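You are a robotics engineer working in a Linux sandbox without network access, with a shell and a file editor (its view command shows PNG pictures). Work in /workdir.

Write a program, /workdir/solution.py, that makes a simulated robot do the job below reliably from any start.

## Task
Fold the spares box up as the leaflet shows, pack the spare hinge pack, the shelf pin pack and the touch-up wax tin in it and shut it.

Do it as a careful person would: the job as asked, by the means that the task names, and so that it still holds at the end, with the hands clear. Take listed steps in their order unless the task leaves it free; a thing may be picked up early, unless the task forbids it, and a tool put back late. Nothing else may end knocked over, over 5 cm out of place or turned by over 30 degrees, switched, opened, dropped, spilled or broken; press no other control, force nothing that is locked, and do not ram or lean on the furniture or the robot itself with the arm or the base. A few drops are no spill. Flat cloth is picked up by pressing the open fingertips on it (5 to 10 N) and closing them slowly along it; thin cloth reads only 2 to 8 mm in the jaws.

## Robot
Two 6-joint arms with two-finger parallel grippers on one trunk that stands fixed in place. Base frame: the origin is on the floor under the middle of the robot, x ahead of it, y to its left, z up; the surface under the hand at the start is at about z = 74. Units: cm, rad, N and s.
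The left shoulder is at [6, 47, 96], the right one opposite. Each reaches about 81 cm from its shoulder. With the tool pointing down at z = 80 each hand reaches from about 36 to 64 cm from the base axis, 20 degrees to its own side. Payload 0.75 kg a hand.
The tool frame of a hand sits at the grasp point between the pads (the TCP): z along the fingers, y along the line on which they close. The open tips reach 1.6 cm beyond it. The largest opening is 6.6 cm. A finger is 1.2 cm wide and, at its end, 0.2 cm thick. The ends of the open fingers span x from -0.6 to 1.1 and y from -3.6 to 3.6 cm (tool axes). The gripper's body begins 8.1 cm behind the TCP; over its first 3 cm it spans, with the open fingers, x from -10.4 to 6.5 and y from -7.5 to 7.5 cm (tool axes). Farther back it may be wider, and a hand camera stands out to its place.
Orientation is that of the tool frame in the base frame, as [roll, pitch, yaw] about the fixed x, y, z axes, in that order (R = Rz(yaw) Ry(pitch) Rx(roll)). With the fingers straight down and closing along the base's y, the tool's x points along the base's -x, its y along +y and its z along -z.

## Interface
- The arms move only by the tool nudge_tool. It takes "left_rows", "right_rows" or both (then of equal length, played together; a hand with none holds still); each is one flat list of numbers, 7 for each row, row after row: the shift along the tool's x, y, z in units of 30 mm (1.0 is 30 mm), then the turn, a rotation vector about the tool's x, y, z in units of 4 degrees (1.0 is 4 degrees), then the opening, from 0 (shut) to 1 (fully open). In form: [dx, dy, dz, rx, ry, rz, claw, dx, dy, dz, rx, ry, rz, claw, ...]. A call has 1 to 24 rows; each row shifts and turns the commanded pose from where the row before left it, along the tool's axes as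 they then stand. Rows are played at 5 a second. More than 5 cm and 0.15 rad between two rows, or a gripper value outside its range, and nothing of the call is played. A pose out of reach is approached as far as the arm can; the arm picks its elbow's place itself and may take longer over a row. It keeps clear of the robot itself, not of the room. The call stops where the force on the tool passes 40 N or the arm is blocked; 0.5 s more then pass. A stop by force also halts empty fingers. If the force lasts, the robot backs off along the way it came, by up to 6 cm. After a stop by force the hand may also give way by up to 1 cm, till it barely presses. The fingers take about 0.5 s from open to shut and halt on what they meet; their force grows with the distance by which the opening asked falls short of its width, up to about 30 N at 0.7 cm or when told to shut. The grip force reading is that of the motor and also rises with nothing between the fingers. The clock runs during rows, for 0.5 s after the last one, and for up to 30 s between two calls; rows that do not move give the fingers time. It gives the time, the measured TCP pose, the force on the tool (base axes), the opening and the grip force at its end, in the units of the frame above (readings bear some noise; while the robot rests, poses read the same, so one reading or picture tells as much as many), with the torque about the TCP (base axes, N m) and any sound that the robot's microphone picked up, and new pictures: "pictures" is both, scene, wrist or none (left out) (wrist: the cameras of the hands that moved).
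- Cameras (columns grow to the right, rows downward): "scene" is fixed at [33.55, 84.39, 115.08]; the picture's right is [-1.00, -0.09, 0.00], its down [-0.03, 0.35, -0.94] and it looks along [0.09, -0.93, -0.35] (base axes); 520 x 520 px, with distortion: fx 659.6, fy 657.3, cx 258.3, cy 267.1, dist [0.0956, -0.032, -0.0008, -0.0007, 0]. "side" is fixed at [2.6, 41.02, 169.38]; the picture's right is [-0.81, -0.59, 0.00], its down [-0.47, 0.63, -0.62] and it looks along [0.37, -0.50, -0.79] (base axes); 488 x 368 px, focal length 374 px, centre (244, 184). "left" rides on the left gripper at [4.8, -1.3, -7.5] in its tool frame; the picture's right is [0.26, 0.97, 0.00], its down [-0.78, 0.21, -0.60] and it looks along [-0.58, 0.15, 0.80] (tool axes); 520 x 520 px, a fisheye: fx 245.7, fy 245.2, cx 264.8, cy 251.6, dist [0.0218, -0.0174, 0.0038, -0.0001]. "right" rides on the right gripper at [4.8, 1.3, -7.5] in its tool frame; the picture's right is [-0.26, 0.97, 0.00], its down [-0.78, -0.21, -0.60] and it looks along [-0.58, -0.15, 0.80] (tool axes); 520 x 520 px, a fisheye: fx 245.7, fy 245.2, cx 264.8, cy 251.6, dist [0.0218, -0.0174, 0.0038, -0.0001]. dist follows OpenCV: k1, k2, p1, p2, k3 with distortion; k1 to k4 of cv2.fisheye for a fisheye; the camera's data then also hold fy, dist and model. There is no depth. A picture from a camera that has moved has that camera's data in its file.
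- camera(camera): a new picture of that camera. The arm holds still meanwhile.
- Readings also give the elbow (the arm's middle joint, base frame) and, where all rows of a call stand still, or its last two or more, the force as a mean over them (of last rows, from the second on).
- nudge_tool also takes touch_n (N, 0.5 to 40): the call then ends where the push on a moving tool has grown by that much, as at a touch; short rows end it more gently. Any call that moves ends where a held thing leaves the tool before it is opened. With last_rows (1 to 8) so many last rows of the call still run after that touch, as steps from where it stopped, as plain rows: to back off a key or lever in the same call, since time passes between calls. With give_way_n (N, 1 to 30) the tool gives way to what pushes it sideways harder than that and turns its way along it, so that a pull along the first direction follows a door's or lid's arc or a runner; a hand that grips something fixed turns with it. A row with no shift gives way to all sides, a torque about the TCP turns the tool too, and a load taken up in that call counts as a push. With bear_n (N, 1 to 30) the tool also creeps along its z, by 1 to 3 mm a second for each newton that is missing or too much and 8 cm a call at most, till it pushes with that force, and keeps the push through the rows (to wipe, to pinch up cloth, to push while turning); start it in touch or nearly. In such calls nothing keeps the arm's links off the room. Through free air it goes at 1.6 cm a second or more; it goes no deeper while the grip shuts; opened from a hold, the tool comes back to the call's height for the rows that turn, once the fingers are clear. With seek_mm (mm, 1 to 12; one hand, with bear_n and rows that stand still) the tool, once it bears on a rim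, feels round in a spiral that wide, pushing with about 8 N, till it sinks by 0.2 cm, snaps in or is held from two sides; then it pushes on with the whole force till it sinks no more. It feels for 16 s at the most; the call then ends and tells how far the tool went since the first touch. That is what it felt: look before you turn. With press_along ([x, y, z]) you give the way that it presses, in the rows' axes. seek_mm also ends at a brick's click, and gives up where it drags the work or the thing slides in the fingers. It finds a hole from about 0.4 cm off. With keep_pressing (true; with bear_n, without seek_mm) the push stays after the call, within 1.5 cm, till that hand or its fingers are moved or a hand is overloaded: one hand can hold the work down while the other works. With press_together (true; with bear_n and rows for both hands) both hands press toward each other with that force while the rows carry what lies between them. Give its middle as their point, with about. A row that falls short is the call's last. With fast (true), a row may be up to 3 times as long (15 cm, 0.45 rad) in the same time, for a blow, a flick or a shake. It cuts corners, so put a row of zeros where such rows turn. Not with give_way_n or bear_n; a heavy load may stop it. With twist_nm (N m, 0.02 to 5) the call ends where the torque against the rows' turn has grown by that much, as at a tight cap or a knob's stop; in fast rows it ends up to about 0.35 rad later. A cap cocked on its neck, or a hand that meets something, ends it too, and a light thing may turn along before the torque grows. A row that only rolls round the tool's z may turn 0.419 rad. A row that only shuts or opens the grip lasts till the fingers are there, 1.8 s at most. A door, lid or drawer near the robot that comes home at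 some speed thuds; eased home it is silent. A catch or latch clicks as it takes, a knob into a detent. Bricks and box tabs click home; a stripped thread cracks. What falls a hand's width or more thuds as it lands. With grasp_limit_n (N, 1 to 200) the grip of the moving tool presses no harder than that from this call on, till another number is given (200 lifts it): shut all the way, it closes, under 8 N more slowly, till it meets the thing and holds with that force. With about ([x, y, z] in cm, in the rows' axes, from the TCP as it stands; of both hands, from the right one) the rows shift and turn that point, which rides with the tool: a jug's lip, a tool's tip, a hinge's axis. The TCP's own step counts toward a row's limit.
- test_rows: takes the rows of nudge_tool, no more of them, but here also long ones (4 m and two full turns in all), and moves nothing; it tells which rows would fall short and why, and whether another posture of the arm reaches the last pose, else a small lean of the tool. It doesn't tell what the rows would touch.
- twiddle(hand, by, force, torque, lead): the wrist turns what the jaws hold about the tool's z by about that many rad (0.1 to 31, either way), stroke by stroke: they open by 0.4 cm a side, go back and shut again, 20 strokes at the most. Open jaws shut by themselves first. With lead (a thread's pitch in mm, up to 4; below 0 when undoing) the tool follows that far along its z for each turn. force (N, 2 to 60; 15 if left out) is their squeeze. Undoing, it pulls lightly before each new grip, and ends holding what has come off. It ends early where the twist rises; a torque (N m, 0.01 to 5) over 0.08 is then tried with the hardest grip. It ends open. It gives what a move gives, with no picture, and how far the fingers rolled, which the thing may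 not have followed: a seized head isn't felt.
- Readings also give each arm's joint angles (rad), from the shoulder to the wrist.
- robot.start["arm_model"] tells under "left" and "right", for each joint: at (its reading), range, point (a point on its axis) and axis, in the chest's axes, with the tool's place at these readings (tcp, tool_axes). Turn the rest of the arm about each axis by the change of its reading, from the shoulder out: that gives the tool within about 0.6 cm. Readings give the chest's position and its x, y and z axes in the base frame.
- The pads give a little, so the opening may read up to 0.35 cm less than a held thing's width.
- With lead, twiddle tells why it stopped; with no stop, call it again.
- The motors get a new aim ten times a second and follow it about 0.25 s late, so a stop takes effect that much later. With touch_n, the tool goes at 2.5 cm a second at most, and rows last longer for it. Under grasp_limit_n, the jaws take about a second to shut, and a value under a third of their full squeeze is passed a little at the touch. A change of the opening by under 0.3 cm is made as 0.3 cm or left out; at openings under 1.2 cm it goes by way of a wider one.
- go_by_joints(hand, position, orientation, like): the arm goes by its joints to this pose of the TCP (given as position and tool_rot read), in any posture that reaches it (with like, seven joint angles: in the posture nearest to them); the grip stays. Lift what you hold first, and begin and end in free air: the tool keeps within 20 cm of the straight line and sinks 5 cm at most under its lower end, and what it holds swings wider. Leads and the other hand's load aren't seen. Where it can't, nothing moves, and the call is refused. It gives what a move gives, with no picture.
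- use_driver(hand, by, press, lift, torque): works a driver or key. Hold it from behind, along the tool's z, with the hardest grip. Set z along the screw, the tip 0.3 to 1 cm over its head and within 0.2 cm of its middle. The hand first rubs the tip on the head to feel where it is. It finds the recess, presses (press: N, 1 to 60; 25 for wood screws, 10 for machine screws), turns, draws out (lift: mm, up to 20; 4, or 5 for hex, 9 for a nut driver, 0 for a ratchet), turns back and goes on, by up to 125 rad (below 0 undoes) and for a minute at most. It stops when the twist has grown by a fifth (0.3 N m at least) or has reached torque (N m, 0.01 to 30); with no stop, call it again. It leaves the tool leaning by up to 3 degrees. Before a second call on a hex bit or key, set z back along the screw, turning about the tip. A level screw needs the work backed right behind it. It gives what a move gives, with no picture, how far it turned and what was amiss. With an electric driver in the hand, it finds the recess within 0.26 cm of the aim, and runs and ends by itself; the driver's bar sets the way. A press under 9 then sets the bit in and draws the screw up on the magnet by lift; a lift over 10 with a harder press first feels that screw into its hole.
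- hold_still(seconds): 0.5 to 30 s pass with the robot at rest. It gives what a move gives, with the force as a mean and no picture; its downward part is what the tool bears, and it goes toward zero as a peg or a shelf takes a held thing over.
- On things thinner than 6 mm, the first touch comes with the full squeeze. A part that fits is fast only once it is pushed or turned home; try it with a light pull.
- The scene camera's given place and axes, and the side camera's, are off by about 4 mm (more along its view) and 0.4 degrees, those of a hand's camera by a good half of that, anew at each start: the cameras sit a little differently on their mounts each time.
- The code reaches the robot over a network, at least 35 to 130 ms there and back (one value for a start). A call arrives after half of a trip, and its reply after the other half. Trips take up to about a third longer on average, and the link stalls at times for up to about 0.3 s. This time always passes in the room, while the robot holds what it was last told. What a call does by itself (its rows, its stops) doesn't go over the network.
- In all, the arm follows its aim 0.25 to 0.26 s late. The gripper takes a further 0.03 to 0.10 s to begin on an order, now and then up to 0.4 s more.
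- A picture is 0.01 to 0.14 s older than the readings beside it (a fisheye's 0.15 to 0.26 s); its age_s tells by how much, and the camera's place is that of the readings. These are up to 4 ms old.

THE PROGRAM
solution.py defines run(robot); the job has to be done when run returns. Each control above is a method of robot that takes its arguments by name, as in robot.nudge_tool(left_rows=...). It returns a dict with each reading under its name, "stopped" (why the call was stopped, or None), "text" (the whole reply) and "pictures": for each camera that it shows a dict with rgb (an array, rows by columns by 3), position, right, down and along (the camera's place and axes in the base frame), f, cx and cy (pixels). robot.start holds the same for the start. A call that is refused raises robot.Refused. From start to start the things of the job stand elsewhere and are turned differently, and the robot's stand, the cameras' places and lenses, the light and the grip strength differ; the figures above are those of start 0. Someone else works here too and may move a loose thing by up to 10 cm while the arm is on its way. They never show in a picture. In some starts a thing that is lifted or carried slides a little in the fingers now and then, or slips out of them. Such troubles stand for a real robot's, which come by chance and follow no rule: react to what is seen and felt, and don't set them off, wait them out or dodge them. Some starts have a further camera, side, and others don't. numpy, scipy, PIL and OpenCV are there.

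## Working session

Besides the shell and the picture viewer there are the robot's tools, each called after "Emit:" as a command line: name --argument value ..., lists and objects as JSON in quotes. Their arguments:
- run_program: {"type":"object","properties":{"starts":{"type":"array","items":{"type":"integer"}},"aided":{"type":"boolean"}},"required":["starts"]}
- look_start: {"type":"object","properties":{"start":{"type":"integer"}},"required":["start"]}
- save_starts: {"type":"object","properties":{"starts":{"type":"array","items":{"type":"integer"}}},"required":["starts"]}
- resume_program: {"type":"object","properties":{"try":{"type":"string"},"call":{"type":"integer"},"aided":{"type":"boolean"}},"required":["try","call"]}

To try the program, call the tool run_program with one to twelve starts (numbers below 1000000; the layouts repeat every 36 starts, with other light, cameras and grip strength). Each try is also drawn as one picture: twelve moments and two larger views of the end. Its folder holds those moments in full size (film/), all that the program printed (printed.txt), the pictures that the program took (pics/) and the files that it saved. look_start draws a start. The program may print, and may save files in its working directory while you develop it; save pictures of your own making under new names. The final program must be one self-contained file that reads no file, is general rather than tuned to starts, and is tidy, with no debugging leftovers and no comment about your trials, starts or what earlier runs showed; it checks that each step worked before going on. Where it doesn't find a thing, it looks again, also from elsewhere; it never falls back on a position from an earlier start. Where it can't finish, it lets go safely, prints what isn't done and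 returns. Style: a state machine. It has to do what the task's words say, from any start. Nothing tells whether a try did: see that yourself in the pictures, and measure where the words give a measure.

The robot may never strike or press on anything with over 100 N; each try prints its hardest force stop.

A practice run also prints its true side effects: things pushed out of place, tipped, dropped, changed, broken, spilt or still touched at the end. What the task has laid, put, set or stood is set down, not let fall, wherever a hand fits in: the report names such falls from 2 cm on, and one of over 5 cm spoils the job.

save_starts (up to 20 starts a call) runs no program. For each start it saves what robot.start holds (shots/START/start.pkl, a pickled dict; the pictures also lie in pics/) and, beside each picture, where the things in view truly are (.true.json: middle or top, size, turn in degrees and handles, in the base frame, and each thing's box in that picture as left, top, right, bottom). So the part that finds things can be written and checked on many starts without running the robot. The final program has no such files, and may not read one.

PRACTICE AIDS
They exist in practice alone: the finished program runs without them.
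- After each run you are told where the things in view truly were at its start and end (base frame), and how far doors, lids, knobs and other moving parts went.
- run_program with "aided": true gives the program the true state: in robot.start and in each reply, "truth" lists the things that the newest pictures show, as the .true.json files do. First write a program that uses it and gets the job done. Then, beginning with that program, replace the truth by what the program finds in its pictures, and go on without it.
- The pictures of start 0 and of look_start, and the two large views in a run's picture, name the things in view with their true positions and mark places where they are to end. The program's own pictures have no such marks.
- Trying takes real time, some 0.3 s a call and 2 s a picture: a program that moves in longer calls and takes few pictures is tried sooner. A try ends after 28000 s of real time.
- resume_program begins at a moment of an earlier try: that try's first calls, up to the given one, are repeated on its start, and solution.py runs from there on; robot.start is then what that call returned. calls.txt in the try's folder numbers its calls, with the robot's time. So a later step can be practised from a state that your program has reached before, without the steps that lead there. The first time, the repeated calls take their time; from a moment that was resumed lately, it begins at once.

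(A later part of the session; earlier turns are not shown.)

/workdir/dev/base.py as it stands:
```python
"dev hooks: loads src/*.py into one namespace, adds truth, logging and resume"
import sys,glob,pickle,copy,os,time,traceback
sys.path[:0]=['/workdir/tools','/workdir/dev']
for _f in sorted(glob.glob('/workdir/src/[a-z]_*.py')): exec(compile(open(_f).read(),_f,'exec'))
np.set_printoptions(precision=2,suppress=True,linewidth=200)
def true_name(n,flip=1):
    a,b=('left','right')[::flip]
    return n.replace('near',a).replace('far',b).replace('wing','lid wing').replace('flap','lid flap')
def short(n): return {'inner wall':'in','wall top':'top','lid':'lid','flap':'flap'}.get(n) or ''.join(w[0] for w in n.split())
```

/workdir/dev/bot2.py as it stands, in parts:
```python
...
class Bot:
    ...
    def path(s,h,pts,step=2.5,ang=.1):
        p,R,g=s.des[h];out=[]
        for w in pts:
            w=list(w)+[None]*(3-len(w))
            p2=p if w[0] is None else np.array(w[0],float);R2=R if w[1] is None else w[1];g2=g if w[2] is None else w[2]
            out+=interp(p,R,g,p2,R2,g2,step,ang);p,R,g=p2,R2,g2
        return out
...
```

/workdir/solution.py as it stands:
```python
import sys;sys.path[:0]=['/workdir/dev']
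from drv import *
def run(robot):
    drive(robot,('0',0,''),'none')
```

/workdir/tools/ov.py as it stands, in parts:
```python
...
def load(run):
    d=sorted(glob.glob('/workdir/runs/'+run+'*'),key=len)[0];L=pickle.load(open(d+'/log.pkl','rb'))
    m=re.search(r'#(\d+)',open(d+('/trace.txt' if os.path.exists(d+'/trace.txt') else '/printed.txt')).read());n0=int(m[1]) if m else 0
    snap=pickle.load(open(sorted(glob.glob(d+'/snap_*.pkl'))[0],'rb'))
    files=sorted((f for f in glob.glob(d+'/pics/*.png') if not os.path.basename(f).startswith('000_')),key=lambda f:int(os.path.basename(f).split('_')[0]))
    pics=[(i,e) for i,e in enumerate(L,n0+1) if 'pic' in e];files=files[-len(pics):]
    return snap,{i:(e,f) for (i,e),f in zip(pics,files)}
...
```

Emit:
run_program --starts '[37,69,47,43,55,62]' --aided true

```text
start 37: the program ran to its end; ended at 2315 s after 1043 calls; force stops 1, the hardest at 40 N; side effects: none; picture: runs/084_start37/film.png
truly, at the start (base frame, cm): spares box middle [33.0, 1.0, 74.1], turned 14.0 degrees; spare hinge pack middle [36.8, -39.1, 75.2], turned -2.0 degrees; spares box inside top [33.0, 1.2, 74.3], turned 14.0 degrees; shelf pin pack middle [39.2, -27.0, 75.1], turned 11.0 degrees; touch-up wax tin middle [54.0, 29.0, 75.2], turned 139.0 degrees; spares box back wall middle [30.3, 12.0, 74.1], turned to -0.0 degrees (shut 90.0, open 0.0); spares box right side middle [45.0, 3.9, 74.1], turned to 0.0 degrees (shut 90.0, open 0.0); spares box right back ear middle [42.3, 14.8, 74.1], turned to 0.0 degrees (shut 90.0, open 0.0); spares box left side middle [21.1, -1.9, 74.1], turned to 0.0 degrees (shut 90.0, open 0.0); spares box front wall middle [35.7, -10.0, 74.1], turned to -0.0 degrees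 (shut 90.0, open 0.0); spares box left back ear middle [18.4, 9.0, 74.1], turned to 0.0 degrees (shut 90.0, open 0.0); spares box right front ear middle [47.6, -7.0, 74.1], turned to -0.0 degrees (shut 90.0, open 0.0); spares box lid middle [27.8, 22.5, 74.1], turned to 0.0 degrees (shut 90.0, open 0.0); spares box wall top middle [36.4, -12.9, 74.1], turned to -0.0 degrees (shut 90.0, open 0.0); box leaflet middle [60.7, -1.7, 87.3], turned -88.0 degrees; spares box right lid wing middle [38.6, 25.5, 74.1], turned to 0.0 degrees (shut 90.0, open 0.0)
truly, at the end (base frame, cm): spares box middle [38.4, -8.2, 74.1], turned -3.0 degrees; spare hinge pack middle [42.1, -8.0, 75.5], turned 88.0 degrees; spares box inside top [38.5, -8.0, 74.3], turned -3.0 degrees; shelf pin pack middle [34.5, -11.1, 75.4], turned 88.0 degrees; touch-up wax tin middle [34.8, -4.2, 75.5], turned 65.0 degrees; spares box wall top middle [38.0, -16.5, 79.5], turned to 81.8 degrees (shut 90.0, open 0.0); spares box left front ear middle [31.3, -16.2, 76.8], turned to 89.6 degrees (shut 90.0, open 0.0); spares box front wall middle [38.0, -16.9, 76.8], turned to 89.5 degrees (shut 90.0, open 0.0); spares box inner wall middle [38.0, -16.1, 76.9], turned to 97.4 degrees (shut 90.0, open 0.0); spares box lid flap middle [38.1, -15.7, 76.9], turned to 86.7 degrees (shut 90.0, open 0.0); spares box right front ear middle [44.7, -16.8, 76.8], turned to 89.6 degrees (shut 90.0, open 0.0); spares box lid middle [38.5, -7.5, 79.3], turned to 93.1 degrees (shut 90.0, open 0.0); spares box left side middle [28.8, -7.7, 76.8], turned to 89.4 degrees (shut 90.0, open 0.0); spares box left lid wing middle [29.4, -7.3, 77.2], turned to 92.4 degrees (shut 90.0, open 0.0); spares box right lid wing middle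 [47.5, -8.3, 77.2], turned to 94.2 degrees (shut 90.0, open 0.0); spares box right side middle [48.1, -8.7, 76.8], turned to 89.7 degrees (shut 90.0, open 0.0)
truly, parts that move: spares box back wall turns from 90 (shut) to 0 (open) degrees: -0 at the start, -0.4 to 90.5 on the way, 88.1 at the end; spares box right side turns from 90 (shut) to 0 (open) degrees: 0 at the start, 0 to 157.6 on the way, 89.7 at the end; spares box right back ear turns from 90 (shut) to 0 (open) degrees: 0 at the start, -67.5 to 145.9 on the way, 89.5 at the end; spares box left side turns from 90 (shut) to 0 (open) degrees: 0 at the start, 0 to 147.6 on the way, 89.4 at the end; spares box front wall turns from 90 (shut) to 0 (open) degrees: -0 at the start, -1.6 to 90.5 on the way, 89.5 at the end; spares box left back ear turns from 90 (shut) to 0 (open) degrees: 0 at the start, -31.6 to 145 on the way, 89.5 at the end; spares box right front ear turns from 90 (shut) to 0 (open) degrees: -0 at the start, -67.5 to 144.4 on the way, 89.6 at the end; spares box lid turns from 90 (shut) to 0 (open) degrees: 0 at the start, -2.3 to 93.1 on the way, 93.1 at the end
sides: stopped in row 11 (right hand): the force on the tool passed its limit at 40 N (the readings are from after the stop); the commanded pose is now the measured one
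END 1043 159 gap -2

start 69: the program ran to its end; ended at 1935 s after 899 calls; force stops 0; side effects: none; picture: runs/084_start69/film.png
truly, at the start (base frame, cm): spares box middle [39.3, -18.6, 74.1], turned -22.0 degrees; spare hinge pack middle [48.6, -56.2, 75.2], turned 52.0 degrees; spares box inside top [39.3, -18.4, 74.3], turned -22.0 degrees; shelf pin pack middle [33.6, -41.7, 75.1], turned -19.0 degrees; touch-up wax tin middle [37.3, 23.2, 75.2], turned -111.0 degrees; spares box left back ear middle [32.0, -3.6, 74.1], turned to 0.0 degrees (shut 90.0, open 0.0); spares box left lid wing middle [37.1, 6.4, 74.1], turned to 0.0 degrees (shut 90.0, open 0.0); spares box left side middle [27.8, -14.0, 74.1], turned to 0.0 degrees (shut 90.0, open 0.0); spares box back wall middle [43.4, -8.1, 74.1], turned to -0.0 degrees (shut 90.0, open 0.0); spares box lid middle [47.4, 2.0, 74.1], turned to 0.0 degrees (shut 90.0, open 0.0); spares box left front ear middle [23.7, -24.5, 74.1], turned to -0.0 degrees (shut 90.0, open 0.0); spares box lid flap middle [51.3, 11.6, 74.1], turned to 0.0 degrees (shut 90.0, open 0.0); spares box inner wall middle [32.9, -34.6, 74.1], turned to -0.0 degrees (shut 90.0, open 0.0); spares box wall top middle [33.9, -31.9, 74.1], turned to -0.0 degrees (shut 90.0, open 0.0); spares box front wall middle [35.1, -29.1, 74.1], turned to -0.0 degrees (shut 90.0, open 0.0); spares box right back ear middle [54.8, -12.7, 74.1], turned to 0.0 degrees (shut 90.0, open 0.0)
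truly, at the end (base frame, cm): spares box middle [38.7, -4.1, 74.1], turned -1.0 degrees; spare hinge pack middle [42.0, -4.3, 75.5], turned 89.0 degrees; spares box inside top [38.7, -3.9, 74.3], turned -1.0 degrees; shelf pin pack middle [34.7, -7.4, 75.4], turned 89.0 degrees; touch-up wax tin middle [34.9, -0.3, 75.5], turned -175.0 degrees; spares box wall top middle [38.6, -12.4, 79.5], turned to 82.4 degrees (shut 90.0, open 0.0); spares box left front ear middle [31.9, -12.3, 76.8], turned to 89.6 degrees (shut 90.0, open 0.0); spares box front wall middle [38.6, -12.7, 76.8], turned to 89.5 degrees (shut 90.0, open 0.0); spares box inner wall middle [38.6, -12.0, 76.9], turned to 96.8 degrees (shut 90.0, open 0.0); spares box lid flap middle [38.6, -11.6, 76.7], turned to 85.8 degrees (shut 90.0, open 0.0); spares box right front ear middle [45.3, -12.5, 76.8], turned to 89.6 degrees (shut 90.0, open 0.0); spares box left side middle [29.0, -3.9, 76.8], turned to 89.6 degrees (shut 90.0, open 0.0); spares box left back ear middle [32.0, 4.4, 76.8], turned to 89.5 degrees (shut 90.0, open 0.0); spares box left lid wing middle [29.6, -3.5, 77.1], turned to 92.6 degrees (shut 90.0, open 0.0); spares box lid middle [38.7, -3.3, 79.2], turned to 94.0 degrees (shut 90.0, open 0.0); spares box back wall middle [38.8, 4.7, 76.8], turned to 87.7 degrees (shut 90.0, open 0.0)
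truly, parts that move: spares box left back ear turns from 90 (shut) to 0 (open) degrees: 0 at the start, -43.5 to 139 on the way, 89.5 at the end; spares box left lid wing turns from 90 (shut) to 0 (open) degrees: 0 at the start, 0 to 155.8 on the way, 92.6 at the end; spares box left side turns from 90 (shut) to 0 (open) degrees: 0 at the start, 0 to 150.5 on the way, 89.6 at the end; spares box back wall turns from 90 (shut) to 0 (open) degrees: -0 at the start, -0 to 90.5 on the way, 87.7 at the end; spares box lid turns from 90 (shut) to 0 (open) degrees: 0 at the start, -1.5 to 94 on the way, 94 at the end; spares box left front ear turns from 90 (shut) to 0 (open) degrees: -0 at the start, -43.6 to 146 on the way, 89.6 at the end; spares box lid flap turns from 90 (shut) to 0 (open) degrees: 0 at the start, -12.9 to 127.9 on the way, 85.8 at the end; spares box inner wall turns from 90 (shut) to 0 (open) degrees: -0 at the start, -0 to 109.5 on the way, 96.8 at the end
END 899 135 gap 0

start 47: the program ran to its end; ended at 358 s after 196 calls; force stops 0; side effects: none; picture: runs/084_start47/film.png
truly, at the start (base frame, cm): spares box middle [38.6, -20.7, 74.1], turned 32.0 degrees; spare hinge pack middle [33.2, -43.0, 75.2], turned 150.0 degrees; spares box inside top [38.5, -20.5, 74.3], turned 32.0 degrees; shelf pin pack middle [38.9, -53.3, 75.1], turned 82.0 degrees; touch-up wax tin middle [29.4, 23.5, 75.2], turned 34.0 degrees; spares box lid middle [26.7, -2.0, 74.1], turned to 0.0 degrees (shut 90.0, open 0.0); spares box back wall middle [32.5, -11.1, 74.1], turned to -0.0 degrees (shut 90.0, open 0.0); spares box right lid wing middle [36.0, 4.3, 74.1], turned to 0.0 degrees (shut 90.0, open 0.0); spares box left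 lid wing middle [17.0, -7.7, 74.1], turned to 0.0 degrees (shut 90.0, open 0.0); spares box lid flap middle [21.2, 6.7, 74.1], turned to 0.0 degrees (shut 90.0, open 0.0); spares box right back ear middle [42.9, -4.6, 74.1], turned to 0.0 degrees (shut 90.0, open 0.0); spares box left back ear middle [22.2, -17.8, 74.1], turned to 0.0 degrees (shut 90.0, open 0.0); spares box right side middle [49.0, -14.1, 74.1], turned to 0.0 degrees (shut 90.0, open 0.0); spares box left side middle [28.2, -27.3, 74.1], turned to 0.0 degrees (shut 90.0, open 0.0); spares box left front ear middle [34.2, -36.8, 74.1], turned to -0.0 degrees (shut 90.0, open 0.0); spares box front wall middle [44.7, -30.2, 74.1], turned to -0.0 degrees (shut 90.0, open 0.0)
truly, at the end (base frame, cm): spares box middle [32.0, -13.0, 74.1], turned 28.0 degrees; spare hinge pack middle [51.9, -50.6, 75.2], turned 151.0 degrees; spares box inside top [32.0, -12.8, 74.3], turned 28.0 degrees; shelf pin pack middle [38.9, -53.3, 75.1], turned 82.0 degrees; touch-up wax tin middle [29.6, 47.9, 75.2], turned 34.0 degrees; spares box left front ear middle [26.5, -28.7, 74.2], turned to 0.0 degrees (shut 90.0, open 0.0); spares box inner wall middle [40.1, -28.2, 74.2], turned to -0.0 degrees (shut 90.0, open 0.0); spares box wall top middle [38.8, -25.6, 74.2], turned to -0.0 degrees (shut 90.0, open 0.0); spares box front wall middle [37.4, -23.0, 74.2], turned to 0.2 degrees (shut 90.0, open 0.0); spares box left side middle [21.2, -18.7, 74.2], turned to 0.2 degrees (shut 90.0, open 0.0); spares box right front ear middle [47.9, -17.3, 75.4], turned to 0.0 degrees (shut 90.0, open 0.0); spares box lid flap middle [16.8, 15.7, 74.2], turned to 0.1 degrees (shut 90.0, open 0.0); spares box right lid wing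 middle [31.4, 12.2, 74.2], turned to 0.1 degrees (shut 90.0, open 0.0); spares box right side middle [42.6, -7.3, 75.4], turned to 29.2 degrees (shut 90.0, open 0.0); spares box left back ear middle [15.9, -8.8, 74.2], turned to 0.1 degrees (shut 90.0, open 0.0); spares box lid middle [21.6, 6.6, 74.2], turned to -0.1 degrees (shut 90.0, open 0.0)
truly, parts that move: spares box lid turns from 90 (shut) to 0 (open) degrees: 0 at the start, -0.1 to 0 on the way, -0.1 at the end; spares box back wall turns from 90 (shut) to 0 (open) degrees: -0 at the start, -0 to 0.1 on the way, 0.1 at the end; spares box right lid wing turns from 90 (shut) to 0 (open) degrees: 0 at the start, 0 to 0.1 on the way, 0.1 at the end; spares box left lid wing turns from 90 (shut) to 0 (open) degrees: 0 at the start, -0.1 to 0 on the way, -0.1 at the end; spares box lid flap turns from 90 (shut) to 0 (open) degrees: 0 at the start, 0 to 0.1 on the way, 0.1 at the end; spares box right back ear turns from 90 (shut) to 0 (open) degrees: 0 at the start, 0 to 0.1 on the way, 0.1 at the end; spares box left back ear turns from 90 (shut) to 0 (open) degrees: 0 at the start, 0 to 0.1 on the way, 0.1 at the end; spares box right side turns from 90 (shut) to 0 (open) degrees: 0 at the start, 0 to 63.5 on the way, 29.2 at the end
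sides: no room to work
sides: no room to work
sides: no room to work
sides: no room to work
sides: no room to work
Not done: sides, crease inner wall, ears, front wall, back wall, lid flaps, pack, lift lid, shut, tuck, check
END 196 38 gap 180

start 43: the program ran to its end; ended at 2003 s after 949 calls; force stops 0; side effects: none; picture: runs/084_start43/film.png
truly, at the start (base frame, cm): spares box middle [34.6, -13.9, 74.1], turned -22.0 degrees; spare hinge pack middle [56.7, -31.4, 75.2], turned 109.0 degrees; spares box inside top [34.7, -13.7, 74.3], turned -22.0 degrees; shelf pin pack middle [42.3, -39.5, 75.1], turned 160.0 degrees; touch-up wax tin middle [48.3, 37.5, 75.2], turned 95.0 degrees; spares box back wall middle [38.8, -3.4, 74.1], turned to -0.0 degrees (shut 90.0, open 0.0); spares box left back ear middle [27.4, 1.1, 74.1], turned to 0.0 degrees (shut 90.0, open 0.0); spares box lid middle [42.8, 6.7, 74.1], turned to 0.0 degrees (shut 90.0, open 0.0); spares box left lid wing middle [32.5, 11.2, 74.1], turned to 0.0 degrees (shut 90.0, open 0.0); spares box left side middle [23.2, -9.3, 74.1], turned to 0.0 degrees (shut 90.0, open 0.0); spares box front wall middle [30.4, -24.4, 74.1], turned to -0.0 degrees (shut 90.0, open 0.0); spares box wall top middle [29.3, -27.2, 74.1], turned to -0.0 degrees (shut 90.0, open 0.0); spares box right back ear middle [50.2, -8.0, 74.1], turned to 0.0 degrees (shut 90.0, open 0.0); spares box right lid wing middle [53.4, 2.8, 74.1], turned to 0.0 degrees (shut 90.0, open 0.0); spares box lid flap middle [46.6, 16.3, 74.1], turned to 0.0 degrees (shut 90.0, open 0.0); spares box inner wall middle [28.2, -29.9, 74.1], turned to -0.0 degrees (shut 90.0, open 0.0)
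truly, at the end (base frame, cm): spares box middle [37.4, -7.4, 74.1], turned -8.0 degrees; spare hinge pack middle [41.4, -7.8, 75.5], turned -97.0 degrees; spares box inside top [37.4, -7.2, 74.3], turned -8.0 degrees; shelf pin pack middle [33.5, -9.9, 75.4], turned -97.0 degrees; touch-up wax tin middle [34.0, -3.2, 75.5], turned 16.0 degrees; spares box wall top middle [36.3, -15.7, 79.5], turned to 82.1 degrees (shut 90.0, open 0.0); spares box front wall middle [36.2, -16.0, 76.8], turned to 89.5 degrees (shut 90.0, open 0.0); spares box left front ear middle [29.6, -14.8, 76.8], turned to 89.6 degrees (shut 90.0, open 0.0); spares box inner wall middle [36.3, -15.3, 76.9], turned to 97.0 degrees (shut 90.0, open 0.0); spares box lid flap middle [36.4, -14.9, 76.8], turned to 85.9 degrees (shut 90.0, open 0.0); spares box right front ear middle [43.0, -16.6, 76.8], turned to 89.6 degrees (shut 90.0, open 0.0); spares box lid middle [37.5, -6.7, 79.2], turned to 93.9 degrees (shut 90.0, open 0.0); spares box left side middle [27.8, -6.1, 76.8], turned to 89.8 degrees (shut 90.0, open 0.0); spares box left lid wing middle [28.4, -5.8, 77.1], turned to 93.0 degrees (shut 90.0, open 0.0); spares box right side middle [47.0, -8.7, 76.8], turned to 89.5 degrees (shut 90.0, open 0.0); spares box right lid wing middle [46.6, -8.2, 77.1], turned to 89.9 degrees (shut 90.0, open 0.0)
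truly, parts that move: spares box back wall turns from 90 (shut) to 0 (open) degrees: -0 at the start, -0.2 to 90.5 on the way, 87.7 at the end; spares box left back ear turns from 90 (shut) to 0 (open) degrees: 0 at the start, -64.7 to 146.4 on the way, 89.5 at the end; spares box lid turns from 90 (shut) to 0 (open) degrees: 0 at the start, -1.6 to 93.9 on the way, 93.9 at the end; spares box left lid wing turns from 90 (shut) to 0 (open) degrees: 0 at the start, 0 to 156.8 on the way, 93 at the end; spares box left side turns from 90 (shut) to 0 (open) degrees: 0 at the start, 0 to 156.6 on the way, 89.8 at the end; spares box front wall turns from 90 (shut) to 0 (open) degrees: -0 at the start, -0.8 to 89.9 on the way, 89.5 at the end; spares box wall top turns from 90 (shut) to 0 (open) degrees: -0 at the start, -0 to 105 on the way, 82.1 at the end; spares box right back ear turns from 90 (shut) to 0 (open) degrees: 0 at the start, -29.4 to 143.4 on the way, 89.5 at the end
END 949 142 gap 0

start 55: the program ran to its end; ended at 1818 s after 865 calls; force stops 0; side effects: none; picture: runs/084_start55/film.png
truly, at the start (base frame, cm): spares box middle [40.7, -16.9, 74.1], turned -8.0 degrees; spare hinge pack middle [59.2, -48.0, 75.2], turned -142.0 degrees; spares box inside top [40.8, -16.8, 74.3], turned -8.0 degrees; shelf pin pack middle [63.5, -34.4, 75.1], turned -111.0 degrees; touch-up wax tin middle [38.8, 38.4, 75.2], turned -74.0 degrees; spares box left lid wing middle [32.7, 6.9, 74.1], turned to 0.0 degrees (shut 90.0, open 0.0); spares box left back ear middle [30.1, -4.1, 74.1], turned to 0.0 degrees (shut 90.0, open 0.0); spares box lid middle [43.8, 5.0, 74.1], turned to 0.0 degrees (shut 90.0, open 0.0); spares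 box back wall middle [42.3, -5.7, 74.1], turned to -0.0 degrees (shut 90.0, open 0.0); spares box lid flap middle [45.3, 15.2, 74.1], turned to 0.0 degrees (shut 90.0, open 0.0); spares box inner wall middle [38.3, -34.0, 74.1], turned to -0.0 degrees (shut 90.0, open 0.0); spares box left side middle [28.5, -15.2, 74.1], turned to 0.0 degrees (shut 90.0, open 0.0); spares box wall top middle [38.7, -31.1, 74.1], turned to -0.0 degrees (shut 90.0, open 0.0); spares box right lid wing middle [55.0, 3.7, 74.1], turned to 0.0 degrees (shut 90.0, open 0.0); spares box front wall middle [39.2, -28.1, 74.1], turned to -0.0 degrees (shut 90.0, open 0.0); spares box right front ear middle [51.4, -29.8, 74.1], turned to -0.0 degrees (shut 90.0, open 0.0)
truly, at the end (base frame, cm): spares box middle [38.7, -7.5, 74.1], turned -5.0 degrees; spare hinge pack middle [42.4, -7.8, 75.5], turned -95.0 degrees; spares box inside top [38.7, -7.4, 74.3], turned -5.0 degrees; shelf pin pack middle [34.9, -10.4, 75.4], turned -94.0 degrees; touch-up wax tin middle [35.3, -3.6, 75.5], turned -164.0 degrees; spares box wall top middle [38.0, -15.9, 79.5], turned to 81.9 degrees (shut 90.0, open 0.0); spares box left front ear middle [31.3, -15.3, 76.8], turned to 89.6 degrees (shut 90.0, open 0.0); spares box front wall middle [38.0, -16.2, 76.8], turned to 89.5 degrees (shut 90.0, open 0.0); spares box inner wall middle [38.0, -15.5, 76.9], turned to 97.6 degrees (shut 90.0, open 0.0); spares box lid flap middle [38.1, -15.0, 76.7], turned to 85.3 degrees (shut 90.0, open 0.0); spares box right front ear middle [44.7, -16.4, 76.8], turned to 89.6 degrees (shut 90.0, open 0.0); spares box lid middle [38.8, -6.8, 79.2], turned to 94.1 degrees (shut 90.0, open 0.0); spares box left side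 middle [29.1, -6.7, 76.8], turned to 89.7 degrees (shut 90.0, open 0.0); spares box left lid wing middle [29.6, -6.3, 77.1], turned to 90.6 degrees (shut 90.0, open 0.0); spares box right side middle [48.4, -8.4, 76.8], turned to 89.6 degrees (shut 90.0, open 0.0); spares box right lid wing middle [47.9, -7.9, 77.1], turned to 91.4 degrees (shut 90.0, open 0.0)
truly, parts that move: spares box left lid wing turns from 90 (shut) to 0 (open) degrees: 0 at the start, 0 to 152.3 on the way, 90.6 at the end; spares box left back ear turns from 90 (shut) to 0 (open) degrees: 0 at the start, -52.2 to 146.3 on the way, 89.5 at the end; spares box lid turns from 90 (shut) to 0 (open) degrees: 0 at the start, -1.6 to 94.1 on the way, 94.1 at the end; spares box back wall turns from 90 (shut) to 0 (open) degrees: -0 at the start, -0.1 to 90.5 on the way, 87.7 at the end; spares box lid flap turns from 90 (shut) to 0 (open) degrees: 0 at the start, -12.2 to 127.4 on the way, 85.3 at the end; spares box inner wall turns from 90 (shut) to 0 (open) degrees: -0 at the start, -0 to 109.4 on the way, 97.6 at the end; spares box left side turns from 90 (shut) to 0 (open) degrees: 0 at the start, 0 to 152.9 on the way, 89.7 at the end; spares box wall top turns from 90 (shut) to 0 (open) degrees: -0 at the start, -0 to 107 on the way, 81.9 at the end
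END 865 126 gap -1

start 62: the program ran to its end; ended at 1913 s after 910 calls; force stops 1, the hardest at 40 N; side effects: none; picture: runs/084_start62/film.png
truly, at the start (base frame, cm): spares box middle [41.3, -7.9, 74.1], turned -6.0 degrees; spare hinge pack middle [65.9, -29.5, 75.2], turned -56.0 degrees; spares box inside top [41.3, -7.8, 74.3], turned -6.0 degrees; shelf pin pack middle [45.3, -33.3, 75.1], turned 172.0 degrees; touch-up wax tin middle [31.9, 32.7, 75.2], turned 162.0 degrees; spares box inner wall middle [39.5, -25.1, 74.1], turned to -0.0 degrees (shut 90.0, open 0.0); spares box wall top middle [39.8, -22.2, 74.1], turned to -0.0 degrees (shut 90.0, open 0.0); spares box right front ear middle [52.4, -20.4, 74.1], turned to -0.0 degrees (shut 90.0, open 0.0); spares box front wall middle [40.1, -19.2, 74.1], turned to -0.0 degrees (shut 90.0, open 0.0); spares box left back ear middle [30.3, 4.6, 74.1], turned to 0.0 degrees (shut 90.0, open 0.0); spares box left lid wing middle [32.5, 15.6, 74.1], turned to 0.0 degrees (shut 90.0, open 0.0); spares box back wall middle [42.5, 3.3, 74.1], turned to -0.0 degrees (shut 90.0, open 0.0); spares box lid middle [43.6, 14.1, 74.1], turned to 0.0 degrees (shut 90.0, open 0.0); spares box left side middle [29.1, -6.6, 74.1], turned to 0.0 degrees (shut 90.0, open 0.0); spares box left front ear middle [27.9, -17.8, 74.1], turned to -0.0 degrees (shut 90.0, open 0.0); spares box right side middle [53.6, -9.2, 74.1], turned to 0.0 degrees (shut 90.0, open 0.0)
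truly, at the end (base frame, cm): spares box middle [37.5, -5.8, 74.1], turned 0.0 degrees; spare hinge pack middle [41.0, -5.6, 75.5], turned 90.0 degrees; spares box inside top [37.5, -5.6, 74.3], turned 0.0 degrees; shelf pin pack middle [33.8, -9.1, 75.4], turned -88.0 degrees; touch-up wax tin middle [33.7, -2.3, 75.5], turned 149.0 degrees; spares box wall top middle [37.6, -14.1, 79.5], turned to 83.2 degrees (shut 90.0, open 0.0); spares box left front ear middle [30.9, -14.2, 76.8], turned to 89.6 degrees (shut 90.0, open 0.0); spares box front wall middle [37.6, -14.5, 76.8], turned to 89.5 degrees (shut 90.0, open 0.0); spares box inner wall middle [37.6, -13.7, 76.9], turned to 96.0 degrees (shut 90.0, open 0.0); spares box lid flap middle [37.6, -13.3, 76.7], turned to 85.7 degrees (shut 90.0, open 0.0); spares box right front ear middle [44.3, -14.1, 76.8], turned to 89.6 degrees (shut 90.0, open 0.0); spares box left side middle [27.9, -5.8, 76.8], turned to 89.7 degrees (shut 90.0, open 0.0); spares box lid middle [37.5, -5.1, 79.2], turned to 94.1 degrees (shut 90.0, open 0.0); spares box left lid wing middle [28.4, -5.4, 77.1], turned to 93.0 degrees (shut 90.0, open 0.0); spares box right lid wing middle [46.5, -5.3, 77.1], turned to 95.8 degrees (shut 90.0, open 0.0); spares box right side middle [47.2, -5.7, 76.8], turned to 89.6 degrees (shut 90.0, open 0.0)
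truly, parts that move: spares box inner wall turns from 90 (shut) to 0 (open) degrees: -0 at the start, -0 to 109.5 on the way, 96 at the end; spares box wall top turns from 90 (shut) to 0 (open) degrees: -0 at the start, -0 to 105.3 on the way, 83.2 at the end; spares box right front ear turns from 90 (shut) to 0 (open) degrees: -0 at the start, -34.2 to 144.8 on the way, 89.6 at the end; spares box front wall turns from 90 (shut) to 0 (open) degrees: -0 at the start, -0.5 to 90 on the way, 89.5 at the end; spares box left back ear turns from 90 (shut) to 0 (open) degrees: 0 at the start, -64.7 to 143.8 on the way, 89.5 at the end; spares box left lid wing turns from 90 (shut) to 0 (open) degrees: 0 at the start, 0 to 156.3 on the way, 93 at the end; spares box back wall turns from 90 (shut) to 0 (open) degrees: -0 at the start, -0.4 to 90.5 on the way, 87.7 at the end; spares box lid turns from 90 (shut) to 0 (open) degrees: 0 at the start, -1.5 to 94.1 on the way, 94.1 at the end
crease_inner_wall: stopped in row 2 (right hand): the force on the tool passed its limit at 40 N (the readings are from after the stop); the commanded pose is now the measured one
END 910 135 gap -2
```

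```bash
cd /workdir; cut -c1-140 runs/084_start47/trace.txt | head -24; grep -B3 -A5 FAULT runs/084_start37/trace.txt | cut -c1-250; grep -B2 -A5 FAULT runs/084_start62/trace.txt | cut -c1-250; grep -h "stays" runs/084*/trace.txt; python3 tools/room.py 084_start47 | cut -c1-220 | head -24
```

```text
== survey #0 t=0 
== sides #75 t=150  @38.3,-21.1,32 e-0.4,-0.5,0
#75 aside spare hinge pack
#78   sight hinge 0.05 [-0.53 -0.34] 0 
#82   sight hinge 0.05 [-0.46 -0.29] 0 
#93 drag r [ 33. -12.  32.]
#105   look r 1p q0.87  @34.6,-12.6,32 e-0.4,-0.3,-0
#105 aside touch-up wax tin
#109   sight wax 0.15 [ 0.3  -0.02] -6 
#112   sight wax 0.03 [-0.05 -0.37] -25 
#115   sight wax 0.04 [-0.11 -0.29] -27 
#126 drag r [ 32.2 -12.   31.5]
#139   look r 1p q0.88  @33.5,-12.5,31 e-0.3,-0.3,-1
#139 prise r far side
#155 prise r far side
#170 FAULT no room to work ['sides:183', 'prise_up:144', 'arrange:345']
== recover #170 t=318 fs=30/29 @31.7,-13.2,28 e-0.3,-0.2,-0
#176   look l 1p q0.88  @31.8,-13.5,28 e-0.2,-0.5,-0
== sides #176 t=332 fs=29/29 @31.8,-13.5,28 e-0.2,-0.5,-0
#176 FAULT no room to work ['sides:183', 'prise_up:144', 'arrange:345']
== recover #176 t=332 fs=29/29 @31.8,-13.5,28 e-0.2,-0.5,-0
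#181   look l 1p q0.88  @31.8,-13.6,28 e-0.2,-0.6,-0
== sides #181 t=337 fs=29/29 @31.8,-13.6,28 e-0.2,-0.6,-0
#181 FAULT no room to work ['sides:183', 'prise_up:144', 'arrange:345']
#253   look r 1p q0.80  @38.1,-16.2,16 e0.1,-0.2,-0
#253 prise r near side
#269 prise r near side
#278 FAULT stopped in row 11 (right hand): the force on the tool passed its limit at 40 N (the readings are from after the stop); the commanded pose is now the m ['sides:183', 'prise_up:150', 'perform:44', 'perform:228', 'prise:87', 'play:252', 'play
== recover #278 t=570 ns=21/22 fs=93/90 ffe=-37/-28 fbe=-37/-36 @38.8,-16.0,15 e0.2,0.0,-0
#287   look l 1p q0.80  @38.9,-16.1,15 e0.1,-0.2,-0
== sides #287 t=590 ns=22/22 fs=92/90 ffe=-37/-26? fbe=-37/-36 @38.9,-16.1,15 e0.1,-0.2,-0
#287 slide r [ 38.2 -16.   16. ]
#300   look r 1p q0.75 ffe=-37/-28 @38.2,-16.0,15 e0.1,-0.1,-1
== crease_inner_wall #228 t=455 ns=90/90 nfe=-36/-36 nbe=-35/-36 fs=88/88 ffe=-30/-16 fbe=-30/-16 @35.6,-8.5,-7 e0.4,-0.3,-0
#228 prise r inner wall
#241 FAULT stopped in row 2 (right hand): the force on the tool passed its limit at 40 N (the readings are from after the stop); the commanded pose is now the me ['crease_inner_wall:191', 'prise_up:150', 'perform:44', 'perform:228', 'prise:92', 'play
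== recover #241 t=482 top=0/2 in=0/22 ns=90/90 nfe=-36/-36 nbe=-35/-36 fs=88/88 ffe=-20/-16 fbe=-30/-16 @35.6,-8.5,-7 e0.3,-0.7,-0
#249   look l 1p q0.87  @35.7,-7.9,-7 e0.2,-0.5,-1
#252   look l 1p q0.89 fbe=-16/-16 @35.7,-7.9,-7 e0.2,-0.5,-1
== crease_inner_wall #252 t=500 in=23/22 ns=90/90 nfe=-36/-36? nbe=-36/-36 fs=88/88 ffe=-20/-16? fbe=-16/-16 @35.7,-7.9,-7 e0.2,-0.5,-1
== ears #252 t=500 in=23/22 ns=90/90 nfe=-36/-36? nbe=-36/-36 fs=88/88 ffe=-20/-16? fbe=-16/-16 @35.7,-7.9,-7 e0.2,-0.5,-1
084_start47/snap_0075_sides.pkl [ 38.3 -21.1  32. ]
#0 aside spare hinge pack
#16 drag r [ 33. -12.  32.] -1 6
#80 slide r [ 36.8 -14.   36. ] 9.6 0
#172 slide r [ 36. -18.  24.] -9.6 0
#212 slide r [ 41.2 -14.    0. ] -9.6 0
#255 aside touch-up wax tin
#272 slide r [38.2 -4.   0. ] -9.6 0
   !! break_wall_top hands 0.6
#446 slide r [38.2 -6.   0. ] 0 -8.3
#510 slide r [39. -6. -4.] 0 -8.3
   !! fold_over hands 1.5
   end #743 t=1587 pics 127 cpu 36 [39. -6. -4.]
```

```bash
cd /workdir; python3 tools/room.py 084_start47 176 | cut -c1-260 | sed 's/np.float64//g' | head -14; cat > v/t5.py <<'E'
import sys;sys.path[:0]=['/workdir/dev']
from drv import *
for run,a,b,h in (('084_start37',274,279,'right'),('084_start62',234,242,'right')):
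    L=pickle.load(open('/workdir/runs/'+run+'/log.pkl','rb'))
    for k in range(a,b):
        e=L[k-1]
        if 'arms' in e: A=e['arms'][h];print(run[-2:],k,np.round(A['pose'].p,1),'aim',np.round(A['aim'].p,1),'w%.1f'%A['pose'].w,'F',np.round(e['r'][h+'_force']),'load',A['load'][2],'cmd-rep',np.round(A['command'].p-A['reported'].p,1))
E
python3 v/t5.py
```

```text
084_start47/snap_0176_sides.pkl [ 31.8 -13.5  27.8]
NO ROOM [('press', (1,)), ('fold_over', ('far side',))] [ 31.8 -13.5  27.8] {'press lee': 0.9} leaflet [-28.4 -10.3  53.3  75.5 101. ] [0.98 0.19 0.  ]
-24 3.6 267 [ 36.75   4.   -24.  ] {} True
     here 3.5 [('r', (-2.0), False), ('l', (1.3), False), ('r', (1.1), True), ('l', (-0.3), False), ('r', (2.4), True), ('l', (0.2), False), ('r', (-3.6), False), ('l', (-2.3), Fal
-16 3.6 263 [ 36.75   2.   -16.  ] {} True
     here 3.5 [('r', (-0.3), True), ('l', (1.3), False), ('r', (2.7), True), ('l', (-0.3), False), ('r', (3.5), True), ('l', (0.2), False), ('r', (-1.8), False), ('l', (-2.3), Fals
-8 3.7 257 [ 36.75 -10.    -8.  ] {} True
     here 3.5 [('r', (3.5), True), ('l', (1.3), False), ('r', (3.5), True), ('l', (-0.3), False), ('r', (3.5), True), ('l', (0.2), False), ('r', (1.6), True), ('l', (-2.3), False),
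0 4.6 244 [ 37.5 -10.    0. ] {} True
     here 3.5 [('r', (3.5), True), ('l', (1.3), False), ('r', (3.5), True), ('l', (-0.3), False), ('r', (3.5), True), ('l', (0.2), False), ('r', (1.6), True), ('l', (-2.3), False),
8 3.7 205 [ 38.25 -10.     8.  ] {} True
     here 3.5 [('r', (3.5), True), ('l', (1.3), False), ('r', (3.5), True), ('l', (-0.3), False), ('r', (3.5), True), ('l', (0.2), False), ('r', (1.6), True), ('l', (-2.3), False),
16 3.5 151 [ 33. -14.  16.] {} True
     here 3.5 [('r', (3.5), True), ('l', (1.3), False), ('r', (3.5), True), ('l', (-0.3), False), ('r', (3.5), True), ('l', (-0.8), False), ('r', (1.6), True), ('l', (-2.3), False)
37 274 [ 28.  -22.9  75.8] aim [ 28.3 -22.9  75.8] w6.6 F [1. 2. 4.] load 0.0 cmd-rep [ 0.3 -0.  -0.1]
37 275 [ 27.9 -23.   74.9] aim [ 28.3 -22.9  75. ] w6.6 F [2. 2. 5.] load 0.0 cmd-rep [ 0.3 -0.  -0.1]
37 276 [ 28.3 -22.9  74.9] aim [ 28.3 -22.9  75. ] w6.6 F [-6. -5.  3.] load 0.0 cmd-rep [0.7 0.5 0.3]
37 277 [ 28.5 -22.9  74.2] aim [ 29.  -22.7  74.3] w6.6 F [-12. -11.  13.] load 0.0 cmd-rep [1.3 0.6 0.2]
37 278 [ 28.6 -22.9  74.2] aim [ 28.6 -22.9  74.2] w5.6 F [1. 3. 4.] load -28.0 cmd-rep [0. 0. 0.]
62 234 [ 33.8 -24.6  82. ] aim [ 33.5 -24.6  82. ] w6.6 F [ 8.  6. -4.] load 0.0 cmd-rep [0.1 0.2 0.9]
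62 235 [ 33.3 -25.6  75.6] aim [ 33.5 -25.3  75.8] w6.6 F [2. 2. 4.] load 0.0 cmd-rep [0.1 0.2 0.2]
62 236 [ 33.3 -25.5  74.7] aim [ 33.5 -25.3  75. ] w6.6 F [1. 0. 3.] load 0.0 cmd-rep [0.1 0.2 0.2]
62 237 [ 33.5 -25.1  74.8] aim [ 33.5 -25.3  75. ] w6.6 F [-5. -3.  3.] load 0.0 cmd-rep [0.4 0.5 0.4]
62 238 [ 33.7 -25.1  74.3] aim [ 33.5 -24.5  74.3] w6.6 F [-14. -15.  21.] load 0.0 cmd-rep [0.3 1.2 0.2]
62 239 [ 33.7 -25.   74.4] aim [ 33.5 -25.   74.3] w6.2 F [-9. -7. 28.] load -28.0 cmd-rep [-0.6 -0.3 -0.8]
62 240 [ 33.8 -23.9  76.5] aim [ 33.6 -23.7  76.8] w5.3 F [ -9. -12.  25.] load -28.0 cmd-rep [-0.1  0.7 -0.8]
62 241 [ 33.8 -24.   76.5] aim [ 33.8 -24.   76.5] w4.8 F [ 2.  2. -0.] load -28.0 cmd-rep [0. 0. 0.]
```

```bash
cd /workdir && wc -l src/*.py && cat build.sh go.sh
```

```text
   367 src/a_arm.py
   174 src/b_box.py
   365 src/c_sight.py
   181 src/d_room.py
   336 src/e_moves.py
   508 src/f_bench.py
   459 src/g_job.py
  2390 total
#!/bin/bash
cd /workdir; cat src/[a-g]_*.py > ${1:-solution.py}
#!/bin/bash
# go.sh RUN CALL UNTIL [state to begin with]
cat > /workdir/solution.py <<F
import sys;sys.path[:0]=['/workdir/dev']
from drv import *
def run(robot):
    drive(robot,('$1',${2:-0},'$4'),'$3')
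F
```

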